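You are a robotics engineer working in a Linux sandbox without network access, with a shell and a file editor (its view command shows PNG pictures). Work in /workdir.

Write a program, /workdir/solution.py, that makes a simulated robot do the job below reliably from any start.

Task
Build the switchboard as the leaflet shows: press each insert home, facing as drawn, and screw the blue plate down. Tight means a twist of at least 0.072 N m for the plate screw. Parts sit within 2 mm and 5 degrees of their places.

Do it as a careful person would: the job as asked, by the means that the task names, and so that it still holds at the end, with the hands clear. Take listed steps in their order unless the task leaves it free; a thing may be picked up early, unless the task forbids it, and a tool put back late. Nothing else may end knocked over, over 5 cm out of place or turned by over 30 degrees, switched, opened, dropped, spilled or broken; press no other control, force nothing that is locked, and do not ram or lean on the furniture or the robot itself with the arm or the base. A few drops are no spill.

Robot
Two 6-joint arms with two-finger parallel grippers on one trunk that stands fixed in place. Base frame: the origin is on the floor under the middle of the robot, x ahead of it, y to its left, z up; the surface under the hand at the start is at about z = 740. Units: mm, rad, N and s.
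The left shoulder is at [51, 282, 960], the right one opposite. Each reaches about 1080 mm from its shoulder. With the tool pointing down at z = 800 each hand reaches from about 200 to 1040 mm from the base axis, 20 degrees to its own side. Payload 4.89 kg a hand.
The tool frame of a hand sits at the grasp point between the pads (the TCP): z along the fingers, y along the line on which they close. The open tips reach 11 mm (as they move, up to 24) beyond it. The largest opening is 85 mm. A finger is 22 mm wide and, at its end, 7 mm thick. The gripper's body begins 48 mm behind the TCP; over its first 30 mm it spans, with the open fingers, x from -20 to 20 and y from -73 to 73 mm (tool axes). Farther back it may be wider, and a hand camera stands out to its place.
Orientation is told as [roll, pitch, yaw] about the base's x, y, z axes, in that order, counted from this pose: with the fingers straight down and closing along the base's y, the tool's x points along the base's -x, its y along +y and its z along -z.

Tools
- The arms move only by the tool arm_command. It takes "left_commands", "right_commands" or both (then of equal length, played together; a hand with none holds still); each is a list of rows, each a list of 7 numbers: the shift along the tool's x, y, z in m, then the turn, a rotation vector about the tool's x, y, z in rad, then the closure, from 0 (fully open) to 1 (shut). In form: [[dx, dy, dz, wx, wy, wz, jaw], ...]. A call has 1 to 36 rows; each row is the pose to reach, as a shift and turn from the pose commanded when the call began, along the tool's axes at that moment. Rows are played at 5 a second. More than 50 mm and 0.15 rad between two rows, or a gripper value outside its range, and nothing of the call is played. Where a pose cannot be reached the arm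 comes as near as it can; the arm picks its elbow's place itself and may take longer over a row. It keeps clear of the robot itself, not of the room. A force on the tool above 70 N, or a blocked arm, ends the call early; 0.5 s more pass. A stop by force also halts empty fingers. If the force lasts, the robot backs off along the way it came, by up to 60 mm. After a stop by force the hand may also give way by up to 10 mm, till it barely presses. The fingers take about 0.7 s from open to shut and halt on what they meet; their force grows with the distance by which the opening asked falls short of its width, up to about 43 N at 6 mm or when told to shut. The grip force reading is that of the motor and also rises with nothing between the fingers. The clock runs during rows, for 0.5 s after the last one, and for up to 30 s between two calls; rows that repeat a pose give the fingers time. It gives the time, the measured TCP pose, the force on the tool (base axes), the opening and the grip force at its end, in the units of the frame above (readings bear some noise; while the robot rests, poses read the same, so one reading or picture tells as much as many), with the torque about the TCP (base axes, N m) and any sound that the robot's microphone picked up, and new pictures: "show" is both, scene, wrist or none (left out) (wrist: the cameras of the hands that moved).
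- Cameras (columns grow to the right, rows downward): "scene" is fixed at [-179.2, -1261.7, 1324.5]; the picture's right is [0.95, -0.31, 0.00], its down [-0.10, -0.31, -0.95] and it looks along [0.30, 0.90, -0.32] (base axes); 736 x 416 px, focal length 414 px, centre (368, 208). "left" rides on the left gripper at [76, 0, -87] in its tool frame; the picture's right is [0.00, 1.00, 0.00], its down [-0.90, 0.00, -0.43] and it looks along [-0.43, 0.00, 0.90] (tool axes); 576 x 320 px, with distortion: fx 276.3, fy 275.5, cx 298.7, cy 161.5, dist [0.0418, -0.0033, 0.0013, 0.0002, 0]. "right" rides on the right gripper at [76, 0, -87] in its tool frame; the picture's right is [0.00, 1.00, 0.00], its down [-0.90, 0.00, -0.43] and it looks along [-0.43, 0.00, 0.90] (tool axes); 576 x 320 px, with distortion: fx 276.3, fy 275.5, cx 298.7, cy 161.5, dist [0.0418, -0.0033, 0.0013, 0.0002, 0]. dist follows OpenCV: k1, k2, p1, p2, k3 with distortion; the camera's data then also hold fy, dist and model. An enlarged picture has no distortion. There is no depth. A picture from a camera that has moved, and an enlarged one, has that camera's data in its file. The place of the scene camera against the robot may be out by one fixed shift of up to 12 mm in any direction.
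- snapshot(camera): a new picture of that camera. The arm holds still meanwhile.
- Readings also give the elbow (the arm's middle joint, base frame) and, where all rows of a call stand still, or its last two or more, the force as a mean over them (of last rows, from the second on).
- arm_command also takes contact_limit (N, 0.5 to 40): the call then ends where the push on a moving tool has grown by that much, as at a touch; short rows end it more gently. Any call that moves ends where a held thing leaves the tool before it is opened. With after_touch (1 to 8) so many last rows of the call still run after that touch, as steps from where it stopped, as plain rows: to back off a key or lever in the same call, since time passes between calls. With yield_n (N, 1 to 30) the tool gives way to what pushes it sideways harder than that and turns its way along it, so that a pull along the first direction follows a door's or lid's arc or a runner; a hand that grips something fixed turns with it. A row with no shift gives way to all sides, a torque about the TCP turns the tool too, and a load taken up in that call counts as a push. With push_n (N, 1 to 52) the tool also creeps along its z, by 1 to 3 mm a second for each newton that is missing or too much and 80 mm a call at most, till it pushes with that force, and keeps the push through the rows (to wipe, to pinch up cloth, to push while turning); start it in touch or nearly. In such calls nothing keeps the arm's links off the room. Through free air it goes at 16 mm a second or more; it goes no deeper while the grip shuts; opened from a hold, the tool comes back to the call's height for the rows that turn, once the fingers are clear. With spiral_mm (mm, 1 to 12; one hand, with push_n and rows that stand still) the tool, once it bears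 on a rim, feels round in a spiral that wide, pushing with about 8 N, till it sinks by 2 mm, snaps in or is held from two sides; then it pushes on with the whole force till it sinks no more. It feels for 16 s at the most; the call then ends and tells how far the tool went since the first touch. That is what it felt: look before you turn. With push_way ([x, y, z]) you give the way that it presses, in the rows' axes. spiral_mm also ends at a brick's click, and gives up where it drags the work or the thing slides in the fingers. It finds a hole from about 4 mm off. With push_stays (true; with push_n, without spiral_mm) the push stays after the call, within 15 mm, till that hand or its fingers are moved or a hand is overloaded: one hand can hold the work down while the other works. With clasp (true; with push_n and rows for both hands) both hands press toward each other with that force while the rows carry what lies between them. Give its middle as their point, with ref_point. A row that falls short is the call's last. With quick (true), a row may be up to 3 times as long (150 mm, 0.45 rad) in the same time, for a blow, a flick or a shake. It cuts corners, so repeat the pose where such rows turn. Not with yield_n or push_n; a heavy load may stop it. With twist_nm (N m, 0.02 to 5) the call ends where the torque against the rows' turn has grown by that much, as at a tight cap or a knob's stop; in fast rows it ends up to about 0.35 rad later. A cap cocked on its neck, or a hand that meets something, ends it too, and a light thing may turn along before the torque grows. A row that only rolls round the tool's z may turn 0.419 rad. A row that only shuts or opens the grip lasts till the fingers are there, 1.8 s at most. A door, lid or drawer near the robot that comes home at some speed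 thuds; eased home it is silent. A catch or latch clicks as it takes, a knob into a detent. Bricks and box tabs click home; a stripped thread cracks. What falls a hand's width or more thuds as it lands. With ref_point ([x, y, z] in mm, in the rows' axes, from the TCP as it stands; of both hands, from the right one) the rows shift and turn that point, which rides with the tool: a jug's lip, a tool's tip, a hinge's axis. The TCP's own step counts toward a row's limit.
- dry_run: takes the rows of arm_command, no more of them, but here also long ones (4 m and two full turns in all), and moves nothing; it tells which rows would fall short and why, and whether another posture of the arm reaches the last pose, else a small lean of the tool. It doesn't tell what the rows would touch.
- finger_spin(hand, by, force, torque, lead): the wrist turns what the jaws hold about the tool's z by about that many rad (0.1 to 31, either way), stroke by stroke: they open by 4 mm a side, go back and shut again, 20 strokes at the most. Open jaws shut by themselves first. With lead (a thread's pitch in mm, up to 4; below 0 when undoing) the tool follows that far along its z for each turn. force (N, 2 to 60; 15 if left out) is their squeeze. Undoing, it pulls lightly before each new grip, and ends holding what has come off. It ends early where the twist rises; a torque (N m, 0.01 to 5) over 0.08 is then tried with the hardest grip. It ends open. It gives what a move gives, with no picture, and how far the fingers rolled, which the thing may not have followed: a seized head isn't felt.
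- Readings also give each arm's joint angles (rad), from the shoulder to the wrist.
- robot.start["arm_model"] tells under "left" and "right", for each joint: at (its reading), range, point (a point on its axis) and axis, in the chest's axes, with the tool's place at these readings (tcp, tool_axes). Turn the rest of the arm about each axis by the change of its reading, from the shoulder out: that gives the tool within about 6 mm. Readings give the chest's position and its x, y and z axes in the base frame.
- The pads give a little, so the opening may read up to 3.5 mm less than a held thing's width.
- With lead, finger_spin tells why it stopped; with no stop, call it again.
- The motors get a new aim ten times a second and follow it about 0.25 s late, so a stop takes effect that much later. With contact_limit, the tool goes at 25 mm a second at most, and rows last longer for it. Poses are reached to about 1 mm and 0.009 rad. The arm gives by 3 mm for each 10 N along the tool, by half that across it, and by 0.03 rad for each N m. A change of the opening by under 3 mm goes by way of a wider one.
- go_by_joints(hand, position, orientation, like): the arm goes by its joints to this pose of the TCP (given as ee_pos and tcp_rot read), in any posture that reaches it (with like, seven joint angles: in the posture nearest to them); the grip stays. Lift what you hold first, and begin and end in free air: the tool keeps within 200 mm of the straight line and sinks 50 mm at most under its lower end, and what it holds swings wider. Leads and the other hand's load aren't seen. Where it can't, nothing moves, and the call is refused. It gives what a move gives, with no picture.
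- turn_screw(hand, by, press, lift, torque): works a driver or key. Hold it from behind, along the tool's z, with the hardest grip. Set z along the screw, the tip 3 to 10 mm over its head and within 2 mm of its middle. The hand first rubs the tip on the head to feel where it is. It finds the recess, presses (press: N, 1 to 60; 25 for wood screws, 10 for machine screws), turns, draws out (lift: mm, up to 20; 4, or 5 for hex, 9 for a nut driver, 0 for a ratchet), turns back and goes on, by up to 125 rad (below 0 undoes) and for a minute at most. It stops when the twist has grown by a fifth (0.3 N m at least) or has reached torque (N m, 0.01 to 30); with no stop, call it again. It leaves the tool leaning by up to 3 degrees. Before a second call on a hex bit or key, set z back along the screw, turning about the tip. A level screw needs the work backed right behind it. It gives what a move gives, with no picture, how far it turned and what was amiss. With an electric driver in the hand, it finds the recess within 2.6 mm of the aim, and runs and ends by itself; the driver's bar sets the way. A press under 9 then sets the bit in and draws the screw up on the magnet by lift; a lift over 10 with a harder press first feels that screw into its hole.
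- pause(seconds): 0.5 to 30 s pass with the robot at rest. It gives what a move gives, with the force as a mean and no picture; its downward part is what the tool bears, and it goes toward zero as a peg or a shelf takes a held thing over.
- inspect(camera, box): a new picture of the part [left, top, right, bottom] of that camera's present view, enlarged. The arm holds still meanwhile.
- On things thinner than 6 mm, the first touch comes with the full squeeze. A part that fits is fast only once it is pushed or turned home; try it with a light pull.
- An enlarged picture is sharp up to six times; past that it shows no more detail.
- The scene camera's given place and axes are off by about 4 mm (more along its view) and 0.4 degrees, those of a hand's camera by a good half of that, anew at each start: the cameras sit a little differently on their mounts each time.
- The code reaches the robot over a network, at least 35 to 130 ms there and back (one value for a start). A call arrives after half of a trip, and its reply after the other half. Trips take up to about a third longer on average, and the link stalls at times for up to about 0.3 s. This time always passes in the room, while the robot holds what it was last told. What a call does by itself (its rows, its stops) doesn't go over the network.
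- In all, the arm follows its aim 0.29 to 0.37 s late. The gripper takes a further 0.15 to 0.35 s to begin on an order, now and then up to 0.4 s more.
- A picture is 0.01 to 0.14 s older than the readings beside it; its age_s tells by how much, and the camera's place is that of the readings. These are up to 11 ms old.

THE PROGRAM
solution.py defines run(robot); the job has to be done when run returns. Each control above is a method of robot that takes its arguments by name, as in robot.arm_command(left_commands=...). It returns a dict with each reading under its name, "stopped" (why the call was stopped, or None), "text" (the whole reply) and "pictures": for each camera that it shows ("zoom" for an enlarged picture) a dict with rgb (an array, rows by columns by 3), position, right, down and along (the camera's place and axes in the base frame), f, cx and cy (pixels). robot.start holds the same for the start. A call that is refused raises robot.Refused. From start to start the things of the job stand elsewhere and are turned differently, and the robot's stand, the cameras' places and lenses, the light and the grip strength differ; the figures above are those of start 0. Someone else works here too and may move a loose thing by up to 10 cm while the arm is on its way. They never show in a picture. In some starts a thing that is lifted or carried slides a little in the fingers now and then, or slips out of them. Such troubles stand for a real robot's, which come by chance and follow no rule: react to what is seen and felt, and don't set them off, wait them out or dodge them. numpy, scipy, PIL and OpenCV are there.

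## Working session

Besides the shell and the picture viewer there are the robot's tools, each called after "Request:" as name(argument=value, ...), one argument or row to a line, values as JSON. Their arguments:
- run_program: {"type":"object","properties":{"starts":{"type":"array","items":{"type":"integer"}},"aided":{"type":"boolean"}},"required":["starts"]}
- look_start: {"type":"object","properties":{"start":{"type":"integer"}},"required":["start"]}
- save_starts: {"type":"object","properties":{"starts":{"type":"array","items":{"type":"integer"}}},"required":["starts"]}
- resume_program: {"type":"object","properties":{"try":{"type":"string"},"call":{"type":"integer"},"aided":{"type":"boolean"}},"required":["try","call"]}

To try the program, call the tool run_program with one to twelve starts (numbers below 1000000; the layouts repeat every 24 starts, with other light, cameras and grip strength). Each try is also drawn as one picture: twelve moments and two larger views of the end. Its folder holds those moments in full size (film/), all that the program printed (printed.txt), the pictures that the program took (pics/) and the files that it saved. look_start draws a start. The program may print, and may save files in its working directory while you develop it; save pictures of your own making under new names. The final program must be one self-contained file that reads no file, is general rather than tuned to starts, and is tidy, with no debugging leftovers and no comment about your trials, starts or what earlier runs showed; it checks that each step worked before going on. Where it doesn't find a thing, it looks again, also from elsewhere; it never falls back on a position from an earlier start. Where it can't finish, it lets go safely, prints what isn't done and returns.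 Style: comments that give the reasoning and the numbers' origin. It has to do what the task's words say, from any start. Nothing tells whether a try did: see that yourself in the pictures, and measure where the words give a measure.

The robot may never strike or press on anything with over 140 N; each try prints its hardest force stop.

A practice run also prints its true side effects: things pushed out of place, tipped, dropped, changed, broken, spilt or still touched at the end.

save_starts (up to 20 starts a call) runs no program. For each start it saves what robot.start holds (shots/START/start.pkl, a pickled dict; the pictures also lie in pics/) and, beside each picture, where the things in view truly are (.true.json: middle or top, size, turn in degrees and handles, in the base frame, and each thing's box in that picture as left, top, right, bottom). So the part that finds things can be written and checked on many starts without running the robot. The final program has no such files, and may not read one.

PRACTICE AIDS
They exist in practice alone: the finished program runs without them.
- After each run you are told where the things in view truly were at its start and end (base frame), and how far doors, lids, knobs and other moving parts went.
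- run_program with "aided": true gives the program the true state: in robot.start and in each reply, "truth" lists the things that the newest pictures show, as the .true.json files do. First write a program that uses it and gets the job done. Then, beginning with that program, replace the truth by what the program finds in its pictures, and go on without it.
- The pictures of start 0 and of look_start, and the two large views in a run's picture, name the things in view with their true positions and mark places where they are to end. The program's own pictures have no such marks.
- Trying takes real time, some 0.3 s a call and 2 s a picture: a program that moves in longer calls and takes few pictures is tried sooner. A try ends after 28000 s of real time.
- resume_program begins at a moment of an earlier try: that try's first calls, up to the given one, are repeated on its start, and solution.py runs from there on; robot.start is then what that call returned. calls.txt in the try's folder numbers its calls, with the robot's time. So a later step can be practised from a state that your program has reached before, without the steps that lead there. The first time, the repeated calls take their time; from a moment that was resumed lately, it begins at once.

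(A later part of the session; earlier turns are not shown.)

View /workdir/v/a.png

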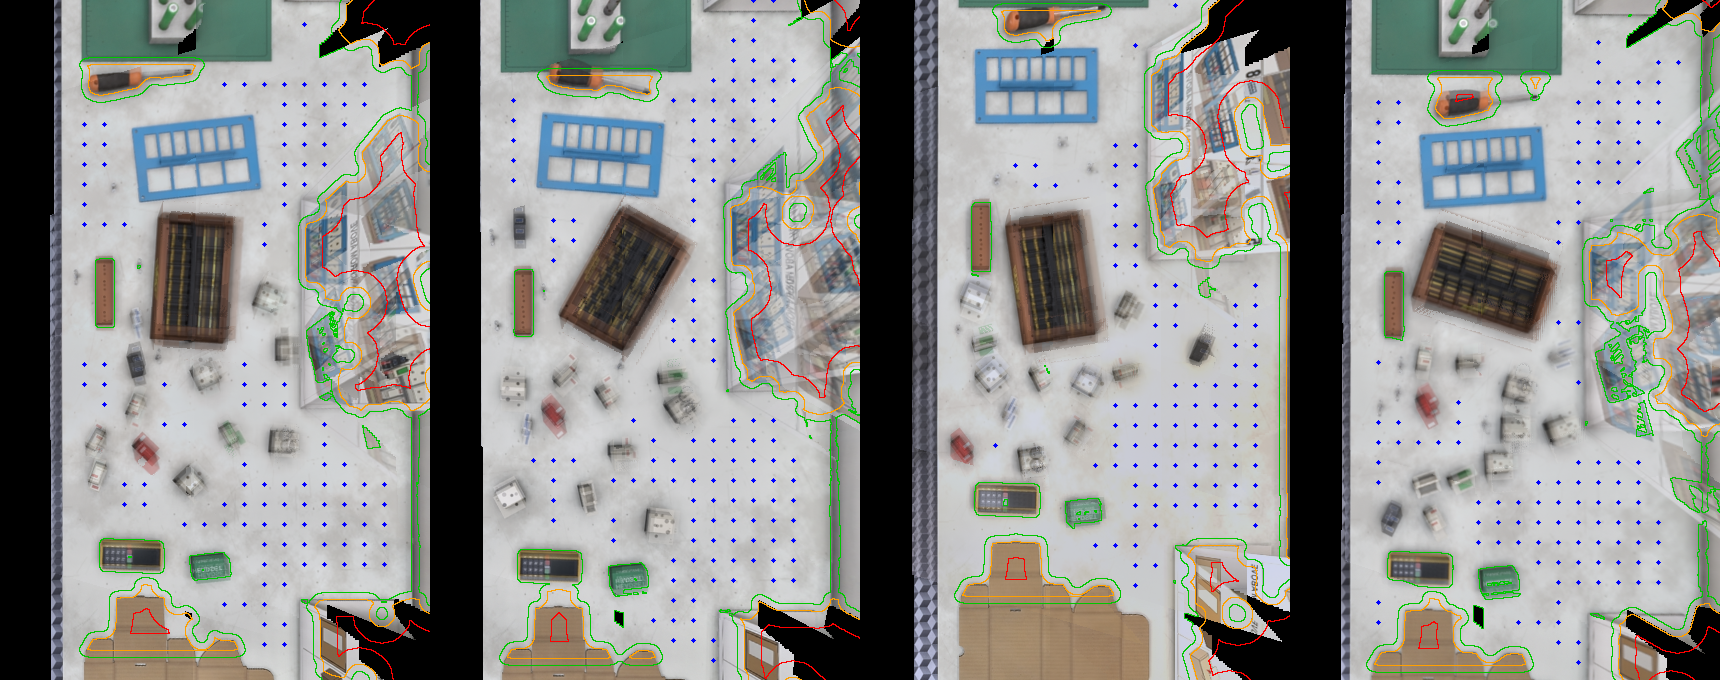

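```bash
cd /workdir && ls -la . src dev && wc -l src/*.py && cat dev/mk.sh && cat src/10_basics.py src/20_shapes.py
```

```text
.:
total 88
drwxr-xr-x 10 agent agent  4096 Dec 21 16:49 .
drwxr-xr-x 22 root  root   4096 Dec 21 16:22 ..
drwxr-xr-x  2 agent agent  4096 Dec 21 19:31 __pycache__
drwxr-xr-x  2 agent agent  4096 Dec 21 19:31 dev
drwxr-xr-x  2 agent agent  4096 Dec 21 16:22 pics
drwxr-xr-x 26 agent agent  4096 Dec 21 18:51 runs
drwxr-xr-x 26 agent agent  4096 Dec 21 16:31 shots
-rw-r--r--  1 agent agent 48590 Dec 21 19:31 solution.py
drwxr-xr-x  2 agent agent  4096 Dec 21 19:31 src
drwxr-xr-x  3 agent agent  4096 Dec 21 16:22 start0
drwxr-xr-x  2 agent agent  4096 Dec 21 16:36 v

dev:
total 220
drwxr-xr-x  2 agent agent  4096 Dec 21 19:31 .
drwxr-xr-x 10 agent agent  4096 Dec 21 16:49 ..
-rw-r--r--  1 agent agent 50582 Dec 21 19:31 S.py
-rw-r--r--  1 agent agent  3288 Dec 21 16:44 core1.py
-rw-r--r--  1 agent agent  1992 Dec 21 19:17 dbg.py
-rw-r--r--  1 agent agent  2064 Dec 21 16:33 lib0.py
-rw-r--r--  1 agent agent  1320 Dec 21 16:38 m1.py
-rw-r--r--  1 agent agent  1306 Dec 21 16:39 m2.py
-rw-r--r--  1 agent agent  3164 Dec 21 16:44 m3.py
-rw-r--r--  1 agent agent  1777 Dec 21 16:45 m4.py
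-rwxr-xr-x  1 agent agent   228 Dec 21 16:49 mk.sh
-rw-r--r--  1 agent agent   669 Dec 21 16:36 mont.py
-rw-r--r--  1 agent agent  1102 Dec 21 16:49 t1.py
-rw-r--r--  1 agent agent  1285 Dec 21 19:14 t10.py
-rw-r--r--  1 agent agent   433 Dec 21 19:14 t11.py
-rw-r--r--  1 agent agent   970 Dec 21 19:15 t12.py
-rw-r--r--  1 agent agent  1220 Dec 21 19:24 t13.py
-rw-r--r--  1 agent agent   925 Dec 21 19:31 t14.py
-rw-r--r--  1 agent agent   973 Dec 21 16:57 t2.py
-rw-r--r--  1 agent agent  1384 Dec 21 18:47 t3.py
-rw-r--r--  1 agent agent   287 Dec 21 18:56 t4.py
-rw-r--r--  1 agent agent   521 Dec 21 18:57 t5.py
-rw-r--r--  1 agent agent  1896 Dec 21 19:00 t6.py
-rw-r--r--  1 agent agent   710 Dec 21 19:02 t7.py
-rw-r--r--  1 agent agent  1188 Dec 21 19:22 t8.py
-rw-r--r--  1 agent agent  1078 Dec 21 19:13 t9.py
-rw-r--r--  1 agent agent   877 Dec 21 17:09 x1.py
-rw-r--r--  1 agent agent  4816 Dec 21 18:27 x10.py
-rw-r--r--  1 agent agent  3523 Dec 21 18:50 x11.py
-rw-r--r--  1 agent agent  1287 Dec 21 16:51 x2.py
-rw-r--r--  1 agent agent  1217 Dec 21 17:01 x3.py
-rw-r--r--  1 agent agent  4203 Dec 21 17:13 x4.py
-rw-r--r--  1 agent agent  2514 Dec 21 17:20 x4h.py
-rw-r--r--  1 agent agent  3277 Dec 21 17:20 x5.py
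-rw-r--r--  1 agent agent  6986 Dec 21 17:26 x6.py
-rw-r--r--  1 agent agent  4935 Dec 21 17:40 x7.py
-rw-r--r--  1 agent agent  4398 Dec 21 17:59 x8.py
-rw-r--r--  1 agent agent  1601 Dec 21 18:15 x9.py

src:
total 64
drwxr-xr-x  2 agent agent  4096 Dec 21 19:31 .
drwxr-xr-x 10 agent agent  4096 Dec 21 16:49 ..
-rw-r--r--  1 agent agent  1736 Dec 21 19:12 10_basics.py
-rw-r--r--  1 agent agent 12138 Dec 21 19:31 20_shapes.py
-rw-r--r--  1 agent agent  9511 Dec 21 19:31 30_vision.py
-rw-r--r--  1 agent agent 12179 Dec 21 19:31 35_search.py
-rw-r--r--  1 agent agent  3502 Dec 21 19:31 37_bench.py
-rw-r--r--  1 agent agent  9524 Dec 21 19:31 40_arm.py
   69 src/10_basics.py
  260 src/20_shapes.py
  181 src/30_vision.py
  232 src/35_search.py
   66 src/37_bench.py
  199 src/40_arm.py
 1007 total
#!/bin/bash
# usage: mk.sh [extra files]; builds solution.py from src plus extras, and dev/S.py for offline use
cd /workdir; cat src/*.py "$@" > solution.py; cat src/*.py dev/dbg.py > dev/S.py; python3 -m py_compile solution.py
"""Builds the switchboard of the leaflet: twelve inserts, the blue plate and its four screws.

Units are mm, rad, N and s.  A pose is a 4 x 4 matrix.  A thing's own frame has its origin in
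the middle of its underside, z up, and y toward the side that the leaflet draws at the top.
"""
import collections
import functools
import itertools
import math

import cv2
import numpy as np
from scipy.ndimage import gaussian_filter1d
from scipy.optimize import least_squares
from scipy.spatial.transform import Rotation

TABLE = 740.0                                   # height of the bench, as the task gives it
UP = np.array([0.0, 0.0, 1.0])


# ------------------------------------------------------------------------------------ poses

def shift(x=0.0, y=0.0, z=0.0):
    pose = np.eye(4)
    pose[:3, 3] = x, y, z
    return pose


def turn(x=0.0, y=0.0, z=0.0):
    """The turn by a rotation vector."""
    pose = np.eye(4)
    pose[:3, :3] = cv2.Rodrigues(np.array([x, y, z], float))[0]
    return pose


def inverse(pose):
    return np.linalg.inv(pose)


def carry(pose, points):
    return np.asarray(points, float) @ pose[:3, :3].T + pose[:3, 3]


def rotation_of(pose):
    return Rotation.from_matrix(pose[:3, :3]).as_rotvec()


def yaw_of(pose):
    return math.atan2(-pose[0, 1], pose[1, 1])


def wrap(angle):
    return (angle + math.pi) % (2 * math.pi) - math.pi


def norm(vector):
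    return float(np.linalg.norm(vector))


def gap(a, b):
    """Distance and angle between two poses."""
    return norm(a[:3, 3] - b[:3, 3]), norm(rotation_of(inverse(a) @ b))


def on_table(x, y, yaw=0.0):
    return shift(x, y, TABLE) @ turn(z=yaw)


DOWN = np.diag([-1.0, 1.0, -1.0, 1.0])          # the tool with roll, pitch and yaw at 0


# ----------------------------------------------------------------------------------- shapes

# Colours as a camera shows them, as a share of the bare bench's colour.
BENCH = (1.0, 1.0, 1.0)
CREAM = (1.07, 1.06, 1.02)
WHITE = (1.07, 1.07, 1.08)
BLACK = (0.27, 0.26, 0.28)
HOLE = (0.2, 0.19, 0.19)
GREY = (0.46, 0.46, 0.52)
STEEL = (0.55, 0.55, 0.57)
CHROME = (0.85, 0.85, 0.87)
RED = (0.9, 0.35, 0.35)
GREEN = (0.35, 0.79, 0.42)
BLUE = (0.42, 0.52, 0.88)
SKY = (0.39, 0.72, 0.98)
WOOD = (0.64, 0.44, 0.35)
BRASS = (1.1, 0.9, 0.4)
SIDE_LIGHT = 0.69                               # an upright face against one that looks up


class Shape:
    """A thing as coloured blocks and upright rods, with points along their edges."""

    def __init__(self, name, size, spacing=2.5, facings=1):
        self.name, self.size = name, np.array(size, float)
        self.spacing = spacing                  # between edge points
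        self.facings = facings                  # 2 if it looks the same after half a turn
        self.blocks, self.rods = np.zeros((0, 9)), np.zeros((0, 8))
        self.points, self.tangents = np.zeros((0, 3)), np.zeros((0, 3))

    def add_edge(self, points, tangents):
        self.points = np.vstack([self.points, points])
        self.tangents = np.vstack([self.tangents, np.broadcast_to(tangents, points.shape)])

    def block(self, x, y, width, length, bottom, top, colour, edges=True):
        low = np.array([x - width / 2, y - length / 2, bottom])
        high = np.array([x + width / 2, y + length / 2, top])
        self.blocks = np.vstack([self.blocks, [*low, *high, *colour]])
        flat = top - bottom < 0.5               # a print has one outline, not two
        for axis in range((2 if flat else 3) if edges else 0):
            count = max(4 if flat else 1, round((high - low)[axis] / self.spacing))
            ends = [(low[k],) if k == axis else (top,) if flat and k == 2 else (low[k], high[k])
                    for k in range(3)]
            for start in itertools.product(*ends):
                steps = (np.arange(count) + 0.5) / count * (high - low)[axis]
                self.add_edge(start + np.outer(steps, np.eye(3)[axis]), np.eye(3)[axis])
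        return self

    def rod(self, x, y, radius, bottom, top, colour):
        self.rods = np.vstack([self.rods, [x, y, radius, bottom, top, *colour]])
        angle = np.linspace(0, 2 * math.pi, max(12, round(7 * radius / self.spacing)), False)
        c, s = np.cos(angle), np.sin(angle)
        for z in (top,) if top - bottom < 0.5 else (bottom, top):
            self.add_edge(np.c_[x + radius * c, y + radius * s, z + 0 * c], np.c_[-s, c, 0 * c])
        return self

    def outline(self, eye):
        """Edge points and their directions, with the flanks of the rods as seen from eye."""
        points, tangents = [self.points], [self.tangents]
        for x, y, radius, bottom, top in self.rods[:, :5]:
            distance = math.hypot(eye[0] - x, eye[1] - y)
            if top - bottom > 2 and distance > 2 * radius:
                z = np.arange(bottom + 0.8, top - 0.5, self.spacing / 2)
                for side in (-1, 1):
                    a = math.atan2(eye[1] - y, eye[0] - x) + side * math.acos(radius / distance)
                    points.append(np.outer(z, UP) + [x + radius * math.cos(a),
                                                     y + radius * math.sin(a), 0])
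                    tangents.append(np.tile(UP, (len(z), 1)))
        return np.vstack(points), np.vstack(tangents)

    def cast(self, eye, rays, up):
        """How far each ray (own frame) goes till it meets the thing, and the colour there."""
        rays = np.where(abs(rays) < 1e-9, 1e-9, rays)
        depths, lights = [], []
        if len(self.blocks):
            enter, leave, rise = -np.inf, np.inf, 0.0
            for axis in range(3):
                a = (self.blocks[:, axis] - eye[axis]) / rays[:, axis, None]
                b = (self.blocks[:, axis + 3] - eye[axis]) / rays[:, axis, None]
                near = np.minimum(a, b)
                rise = np.where(near > enter, -np.sign(rays[:, axis, None]) * up[axis], rise)
                enter, leave = np.maximum(enter, near), np.minimum(leave, np.maximum(a, b))
            depths.append(np.where((enter < leave) & (enter > 0), enter, np.inf))
            lights.append(rise)
        if len(self.rods):
            x, y, radius, bottom, top = self.rods[:, :5].T
            dx, dy, dz = rays.T[:, :, None]
            level = dx * dx + dy * dy
            abreast = ((x - eye[0]) * dx + (y - eye[1]) * dy) / level
            inside = abreast ** 2 - ((x - eye[0]) ** 2 + (y - eye[1]) ** 2 - radius ** 2) / level
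            half = np.sqrt(np.maximum(inside, 0))
            a, b = (bottom - eye[2]) / dz, (top - eye[2]) / dz
            enter = np.maximum(abreast - half, np.minimum(a, b))
            leave = np.minimum(abreast + half, np.maximum(a, b))
            depths.append(np.where((enter < leave) & (enter > 0), enter, np.inf))
            lights.append(np.where(enter > abreast - half, -np.sign(dz) * up[2], 0.0))
        depths, lights = np.hstack(depths), np.hstack(lights)
        first, index = depths.argmin(1), np.arange(len(rays))
        light = SIDE_LIGHT + (1 - SIDE_LIGHT) * np.clip(lights[index, first], 0, 1)
        colours = np.vstack([self.blocks[:, 6:], self.rods[:, 5:]])
        return depths[index, first], colours[first] * light[:, None]


def middle(shape, pose):
    return carry(pose, [0, 0, shape.size[2] / 2])


def corners(shape, pose):
    half = shape.size / 2
    return carry(pose, list(itertools.product((-half[0], half[0]), (-half[1], half[1]),
                                              (0, shape.size[2]))))


# All sizes below were measured in enlarged pictures taken from several sides.
WIDE, NARROW = 44.6, 21.6                       # an insert's footprint: WIDE long, either across
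FOOT, CAP = 14.0, 30.0                          # tops of its dark foot and of its cap
PRINT = 0.002                                   # thickness given to a print or a painted hole


def insert_shape(name, width, height, colour, facings=1):
    shape = Shape(name, (width, WIDE, height), facings=facings)
    shape.block(0, 0, width, WIDE, 0, FOOT, BLACK)
    return shape.block(0, 0, width, WIDE, FOOT, CAP, colour) if colour else shape


def socket_shape():
    shape = insert_shape("socket", WIDE, CAP, CREAM)
    for x, y, radius in (0, 10.8, 3.8), (-9.4, -9.5, 2.85), (9.4, -9.5, 2.85):
        shape.rod(x, y, radius, CAP, CAP + PRINT, HOLE)
    return shape


def regulator_shape():
    shape = insert_shape("regulator", WIDE, 39, CREAM).rod(0, 0, 11.2, CAP, 39, GREY)
    return shape.block(0, 5.6, 3.0, 10.0, 39, 39 + PRINT, WHITE)


def switch_shape(name, colour, mark):
    # The rocker slopes, so only the top of its raised end is modelled, for the mark.
    shape = insert_shape(name, NARROW, 34, colour)
    shape.block(0, 12, 18, 12, 33, 33.2, colour, False)
    return shape.block(0, 13, 12, 5, 33.2, 33.2 + PRINT, mark)


def lamp_shape():
    return insert_shape("pilot lamp", NARROW, 32, CREAM, 2).block(0, 0, 13, 26, CAP, 31.6, GREEN)


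def outlet_shape():
    shape = insert_shape("charging outlet", NARROW, CAP, BLACK, 2)
    for y in -10, 10:
        shape.block(0, y, 14, 6.5, CAP, CAP + PRINT, WHITE)
        shape.block(0, y, 12.4, 4.8, CAP, CAP + 2 * PRINT, BLACK, False)
        shape.block(0, y, 11, 2, CAP, CAP + 3 * PRINT, BLUE, False)
    return shape


FUSE_FLOOR = 18.0                               # the floor of the fuse base's pocket


def fuse_base_shape():
    shape = insert_shape("fuse base", NARROW, CAP, None, 2)
    shape.block(0, 0, NARROW, WIDE, FOOT, FUSE_FLOOR, CREAM)
    shape.block(0, 0, 15, 33, FUSE_FLOOR, FUSE_FLOOR + PRINT, np.multiply(CREAM, 0.64), False)
    for side in -1, 1:
        shape.block(side * 9.1, 0, 3.4, WIDE, FUSE_FLOOR, CAP, CREAM)
        shape.block(0, side * 19.35, NARROW, 5.9, FUSE_FLOOR, CAP, CREAM)
    return shape


def bridge_shape():
    shape = Shape("fuse bridge", (14, 32, 24), 2.0, 2).block(0, 0, 13.8, 31.8, 0, 24, WHITE)
    return shape.block(0, 0, 5, 26, 24, 24 + PRINT, BLUE)


SHANK, HEAD = 16.0, 4.3                         # lengths of an M5 plate screw


def screw_shape():
    shape = Shape("screw", (9, 9, SHANK + HEAD), 1.2)
    shape.rod(0, 0, 2.5, 0.4, SHANK, STEEL).rod(0, 0, 4.5, SHANK, SHANK + HEAD - 0.8, CHROME)
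    shape.rod(0, 0, 3.7, SHANK + HEAD - 0.4, SHANK + HEAD, WHITE)
    return shape.rod(0, 0, 2.85, SHANK + HEAD, SHANK + HEAD + PRINT, STEEL)


RIM, FLOOR, BAY_TOP = 34.0, 14.0, 25.0          # heights in the base: frame, bay floor, bay walls
ROW = 34.0                                      # the two rows lie at y = +ROW and -ROW
WIDE_BAYS = [(x, ROW) for x in (-78, -26, 26, 78)]
NARROW_BAYS = [(x, -ROW) for x in range(-87, 88, 29)]
HOLES = [(-114, -66), (114, 66), (114, -66), (-114, 66)]        # crosswise, as one tightens them


def base_shape():
    shape = Shape("base", (244, 148, RIM), 5.0)
    shape.block(0, 0, 212, 122, 0, FLOOR, BLACK, False)
    for side in -1, 1:
        shape.block(0, side * 67.5, 244, 13, 0, RIM, WOOD)
        shape.block(side * 114, 0, 16, 148, 0, RIM, WOOD)
    for x, y in HOLES:
        shape.rod(x, y, 2.4, RIM, RIM + PRINT, HOLE)
    for bays, width in (WIDE_BAYS, WIDE), (NARROW_BAYS, NARROW):
        row = bays[0][1]
        for side in -1, 1:
            for x, _ in bays:
                shape.block(x, row + side * 11, width, 3.9, FLOOR, FLOOR + PRINT, BRASS)
            shape.block(0, row + side * 24, 204, 3, FLOOR, BAY_TOP, BLACK, False)
        pitch = bays[1][0] - bays[0][0]
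        for x in np.arange(len(bays) + 1) * pitch + bays[0][0] - pitch / 2:
            shape.block(x, row, pitch - width - 0.6, 45, FLOOR, BAY_TOP - 1, BLACK, False)
    return shape


SHEET, RIB, RIB_TOP = 3.0, 7.0, 12.0            # the plate's thickness; its rib's width and top


def plate_shape():
    shape = Shape("plate", (244, 148, RIB_TOP), 5.0)
    shape.block(0, 0, 240, 21.6, 0, SHEET, SKY).block(0, 0, 150, RIB, SHEET, RIB_TOP, SKY)
    for side in -1, 1:
        shape.block(0, side * 65.6, 244, 16.8, 0, SHEET, SKY)
    for bays, window in (WIDE_BAYS, 46.4), (NARROW_BAYS, 23.4):
        sides = [-122] + [x + k * window / 2 for x, _ in bays for k in (-1, 1)] + [122]
        for left, right in zip(sides[::2], sides[1::2]):
            shape.block((left + right) / 2, bays[0][1], right - left, 68, 0, SHEET, SKY)
    for x, y in HOLES:
        shape.rod(x, y, 2.9, SHEET, SHEET + PRINT, (0.6, 0.6, 0.6))
    return shape


SOCKET, REGULATOR, FUSE_BASE = socket_shape(), regulator_shape(), fuse_base_shape()
MAIN_SWITCH = switch_shape("main switch", RED, WHITE)
SWITCH = switch_shape("cream switch", CREAM, RED)
LAMP, OUTLET, BRIDGE, SCREW = lamp_shape(), outlet_shape(), bridge_shape(), screw_shape()
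BASE, PLATE = base_shape(), plate_shape()

# The leaflet's steps 2 to 6 in their order: each insert with its seat in the base's frame.
INSERTS = [(shape, shift(*bay, FLOOR)) for shape, bay in zip(
    [SOCKET, SOCKET, SOCKET, REGULATOR,
     FUSE_BASE, MAIN_SWITCH, SWITCH, SWITCH, SWITCH, LAMP, OUTLET], WIDE_BAYS + NARROW_BAYS)]
INSERTS.append((BRIDGE, shift(*NARROW_BAYS[0], FLOOR + FUSE_FLOOR)))


def tip_depth(opening):
    """How far the finger tips reach beyond the TCP (felt on the bench at these openings)."""
    return float(np.interp(opening, [0, 13, 25, 42, 55, 68, 85],
                           [23.9, 24.2, 24.0, 22.2, 19.8, 16.8, 10.9]))


def finger_shape(opening):
    """The fingers and their links in the tool's frame, for what they hide in a picture."""
    shape, tip = Shape("fingers", (40, 240, 0)), tip_depth(opening)
    # Each piece: from and to (back from the tip), its width, and how far it stands out.
    for front, back, width, out in ((-0.5, 20, 23, 8), (20, 38, 24, 15), (38, 55, 28, 31),
                                    (55, 80, 40, 33)):
        for side in -1, 1:
            shape.block(0, side * (opening + out - 1) / 2, width, out + 1, tip - back,
                        tip - front, BLACK, False)
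    return shape
```

```bash
cd /workdir && cat src/30_vision.py
```

```text
# ----------------------------------------------------------------------------------- vision

class View:
    """A picture without distortion, the camera's pose, and what the hand hides in it."""

    def __init__(self, picture, tool, opening):
        self.rgb = picture["rgb"].astype(np.float32)
        self.height, self.width = self.rgb.shape[:2]
        self.f, self.centre = picture["f"], np.array([picture["cx"], picture["cy"]])
        self.stated = camera_pose(picture)
        self.camera = self.stated               # replaced once the camera's mount is known
        self.tool = tool
        self.blinds = [(finger_shape(opening), tool)]

    def pixels(self, points):
        local = (points - self.camera[:3, 3]) @ self.camera[:3, :3]
        return self.centre + self.f * local[..., :2] / np.maximum(local[..., 2:], 1.0)

    def rays(self, pixels):
        local = np.c_[(pixels - self.centre) / self.f, np.ones(len(pixels))]
        return local @ self.camera[:3, :3].T / np.linalg.norm(local, axis=1)[:, None]

    def inside(self, pixels, margin=2):
        size = np.array([self.width, self.height])
        return ((pixels > margin) & (pixels < size - 1 - margin)).all(-1)

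    def colours(self, pixels):
        return cv2.remap(self.rgb, pixels.astype(np.float32), None, cv2.INTER_LINEAR,
                         borderMode=cv2.BORDER_REPLICATE)

    def scale(self, point):
        """Pixels to the mm at that point."""
        return self.f / max((point - self.camera[:3, 3]) @ self.camera[:3, 2], 1.0)


def camera_pose(picture):
    axes = np.array([picture["right"], picture["down"], picture["along"]], float).T
    pose = shift(*picture["position"])
    pose[:3, :3] = Rotation.from_matrix(axes).as_matrix()
    return pose


def render(scene, eye, rays):
    """Depth and colour along rays through a scene, which is a list of (shape, pose)."""
    depth, colour = np.full(len(rays), np.inf), np.tile(BENCH, (len(rays), 1))
    for shape, pose in scene:
        line = middle(shape, pose) - eye
        near = np.flatnonzero((rays @ line) ** 2 > line @ line - norm(shape.size) ** 2 / 4)
        if len(near):
            far, shade = shape.cast(carry(inverse(pose), eye), rays[near] @ pose[:3, :3],
                                    pose[2, :3])
            nearer = far < depth[near]
            depth[near[nearer]], colour[near[nearer]] = far[nearer], shade[nearer]
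    return depth, colour


class Edges:
    """The edges of a thing that a view should show, and the picture's slope across each.

    The step of colour that the model gives for an edge picks that edge out from shadows and
    from its neighbours, which step another way.
    """

    STEP = 0.5                                  # px between samples across an edge

    def __init__(self, view, shape, pose, reach, others=()):
        eye = view.camera[:3, 3]
        points, tangents = shape.outline(carry(inverse(pose), eye))
        shown = view.inside(view.pixels(carry(pose, points)))
        points, tangents = points[shown], tangents[shown]
        world = carry(pose, points)
        at = view.pixels(world)
        along = view.pixels(carry(pose, points + 0.1 * tangents)) - at
        along /= np.linalg.norm(along, axis=1)[:, None] + 1e-9
        across = along[:, ::-1] * [-1, 1]
        # Rays right beside the edge tell whether it shows; rays 1.5 px off, whether it stands
        # clear of other edges.
        probes = np.vstack([at + k * across for k in (-0.05, 0.05, -1.5, 1.5)])
        depth, colour = render([(shape, pose), *others, *view.blinds], eye, view.rays(probes))
        depth, colour = depth.reshape(4, -1), colour.reshape(4, -1, 3)
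        step, wider = colour[1] - colour[0], colour[3] - colour[2]
        strength = np.linalg.norm(step, axis=1)
        keep = ((depth[:2].min(0) > np.linalg.norm(world - eye, axis=1) - 0.7) & (strength > 0.3)
                & (np.linalg.norm(step - wider, axis=1) < 0.5 * strength))
        # Turn each normal toward the brighter side, so that one number takes up the blur's bias.
        bright = np.where(step[keep].sum(1) > 0, 1.0, -1.0)[:, None]
        self.view, self.points, self.at = view, points[keep], at[keep]
        self.across = across[keep] * bright
        # A step that only comes from shading may vanish in other light, so it counts for less.
        self.trust = np.minimum(strength[keep], 1.0) ** 2
        self.reach = max(2.0, reach * view.scale(pose[:3, 3]))
        self.offsets = np.arange(-round(self.reach) - 3, round(self.reach) + 3.1, self.STEP)
        self.slope = np.zeros((len(self.at), len(self.offsets)))
        if len(self.at):
            line = self.at[:, None] + self.offsets[:, None] * self.across[:, None]
            seen = sum(view.colours(line + k * along[keep, None]) for k in (-1, 0, 1)) / 3
            profile = (seen * (step[keep] * bright / strength[keep, None])[:, None]).sum(2)
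            self.slope = gaussian_filter1d(profile, 1.8, axis=1, order=1) / self.STEP

    def match(self):
        """Picks for each edge the steepest slope near where it should be."""
        slope, offsets = self.slope, self.offsets[1:-1]
        middle = slope[:, 1:-1]
        peak = (middle >= slope[:, :-2]) & (middle > slope[:, 2:]) & (abs(offsets) <= self.reach)
        worth = np.where(peak, middle * np.exp(-(offsets / self.reach) ** 2), 0)
        best, index = worth.argmax(1) + 1, np.arange(len(slope))
        a, b, c = (slope[index, best + k] for k in (-1, 0, 1))
        offset = self.offsets[best] + self.STEP * (a - c) / (2 * np.minimum(a - 2 * b + c, -1e-6))
        self.found = self.at + np.clip(offset, -99, 99)[:, None] * self.across
        # Grain gives slopes up to about 3 grey levels a pixel; from 15 on an edge is plain.
        self.weight = np.where(worth.max(1) > 0, np.clip((b - 3) / 12, 0, 1), 0) * self.trust
        return self

    def misses(self, pose):
        return ((self.view.pixels(carry(pose, self.points)) - self.found) * self.across).sum(1)


def nudged(pose, change, axes, pivot):
    """The pose shifted along and turned about the given axes, through the point pivot."""
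    return (shift(*(pivot + axes @ change[:3])) @ turn(*(axes @ change[3:6]))
            @ shift(*-pivot) @ pose)


def sweep(views, shape, pose, reach, swing, others=()):
    """Tries a grid of shifts and turns on the bench; gives the pose with the most edges met."""
    edges = [Edges(view, shape, pose, 1.5 * reach + swing * shape.size.max() / 2, others)
             for view in views]
    pivot, steps = middle(shape, pose), np.linspace(-reach, reach, 21)
    turns = np.linspace(-swing, swing, 9) if swing else [0.0]
    grid = np.array(list(itertools.product(steps, steps, turns)))
    votes = np.zeros(len(grid))
    for edge in edges:
        if len(edge.at):
            moves = []
            for change in np.eye(6)[[0, 1, 5]] * 0.01:
                moved = carry(nudged(pose, change, np.eye(3), pivot), edge.points)
                moves.append(((edge.view.pixels(moved) - edge.at) * edge.across).sum(1) / 0.01)
            blur = max(1.0, reach / 20 * edge.view.scale(pose[:3, 3]) / edge.STEP)
            worth = gaussian_filter1d(edge.slope.clip(-10, 25), blur, axis=1) * edge.trust[:, None]
            column = np.rint((grid @ np.array(moves) - edge.offsets[0]) / edge.STEP).astype(int)
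            votes += worth[np.arange(len(worth)), column.clip(0, worth.shape[1] - 1)].sum(1)
    x, y, yaw = grid[votes.argmax()] * votes.any()
    return nudged(pose, np.array([x, y, 0, 0, 0, yaw]), np.eye(3), pivot)


def fit(views, shape, pose, freedom, reaches=(2.5, 1.2, 0.6), others=(), axes=np.eye(3)):
    """Lays a shape's edges on those in the views.  Gives its pose and a grade.

    freedom is how far it is expected to be off, along and about the axes.  The grade is the
    share of edges met, of its outline or of its marks, whichever is less.
    """
    start, pivot = pose, middle(shape, pose)
    freedom = np.append(freedom, 0.3)           # last: the blur's bias in px
    change = np.zeros(7)
    for reach in reaches:
        edges = [Edges(view, shape, pose, reach, others).match() for view in views]
        weight = np.concatenate([[]] + [edge.weight for edge in edges])
        if weight.sum() < 2:
            return pose, 0.0

        def misses(change):
            moved = nudged(start, change * freedom, axes, pivot)
            return np.concatenate([edge.misses(moved) for edge in edges]) - change[6] * freedom[6]

        slack = max(0.5, edges[0].reach / 5)
        for _ in range(4):                      # Gauss-Newton, with Cauchy weights against strays
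            miss = misses(change)
            slopes = np.array([misses(change + 1e-3 * e) - miss for e in np.eye(7)]).T / 1e-3
            weighted = slopes.T * weight / (1 + (miss / slack) ** 2)
            change -= np.linalg.solve(weighted @ slopes + np.eye(7), weighted @ miss + change)
        pose = nudged(start, change * freedom, axes, pivot)
    trust, points = (np.concatenate([getattr(edge, name) for edge in edges])
                     for name in ("trust", "points"))
    close = np.concatenate([np.full(len(edge.at), max(1.0, 0.4 * edge.view.scale(pivot)))
                            for edge in edges])
    met = (abs(misses(change)) < close) & (weight > 0.15 * trust)
    marks = (abs(points[:, :2]) < shape.size[:2] / 2 - 1.2).all(1)
    return pose, min((trust[part] @ met[part] + 1.2) / (trust[part].sum() + 2)
                     for part in (marks, ~marks))
```

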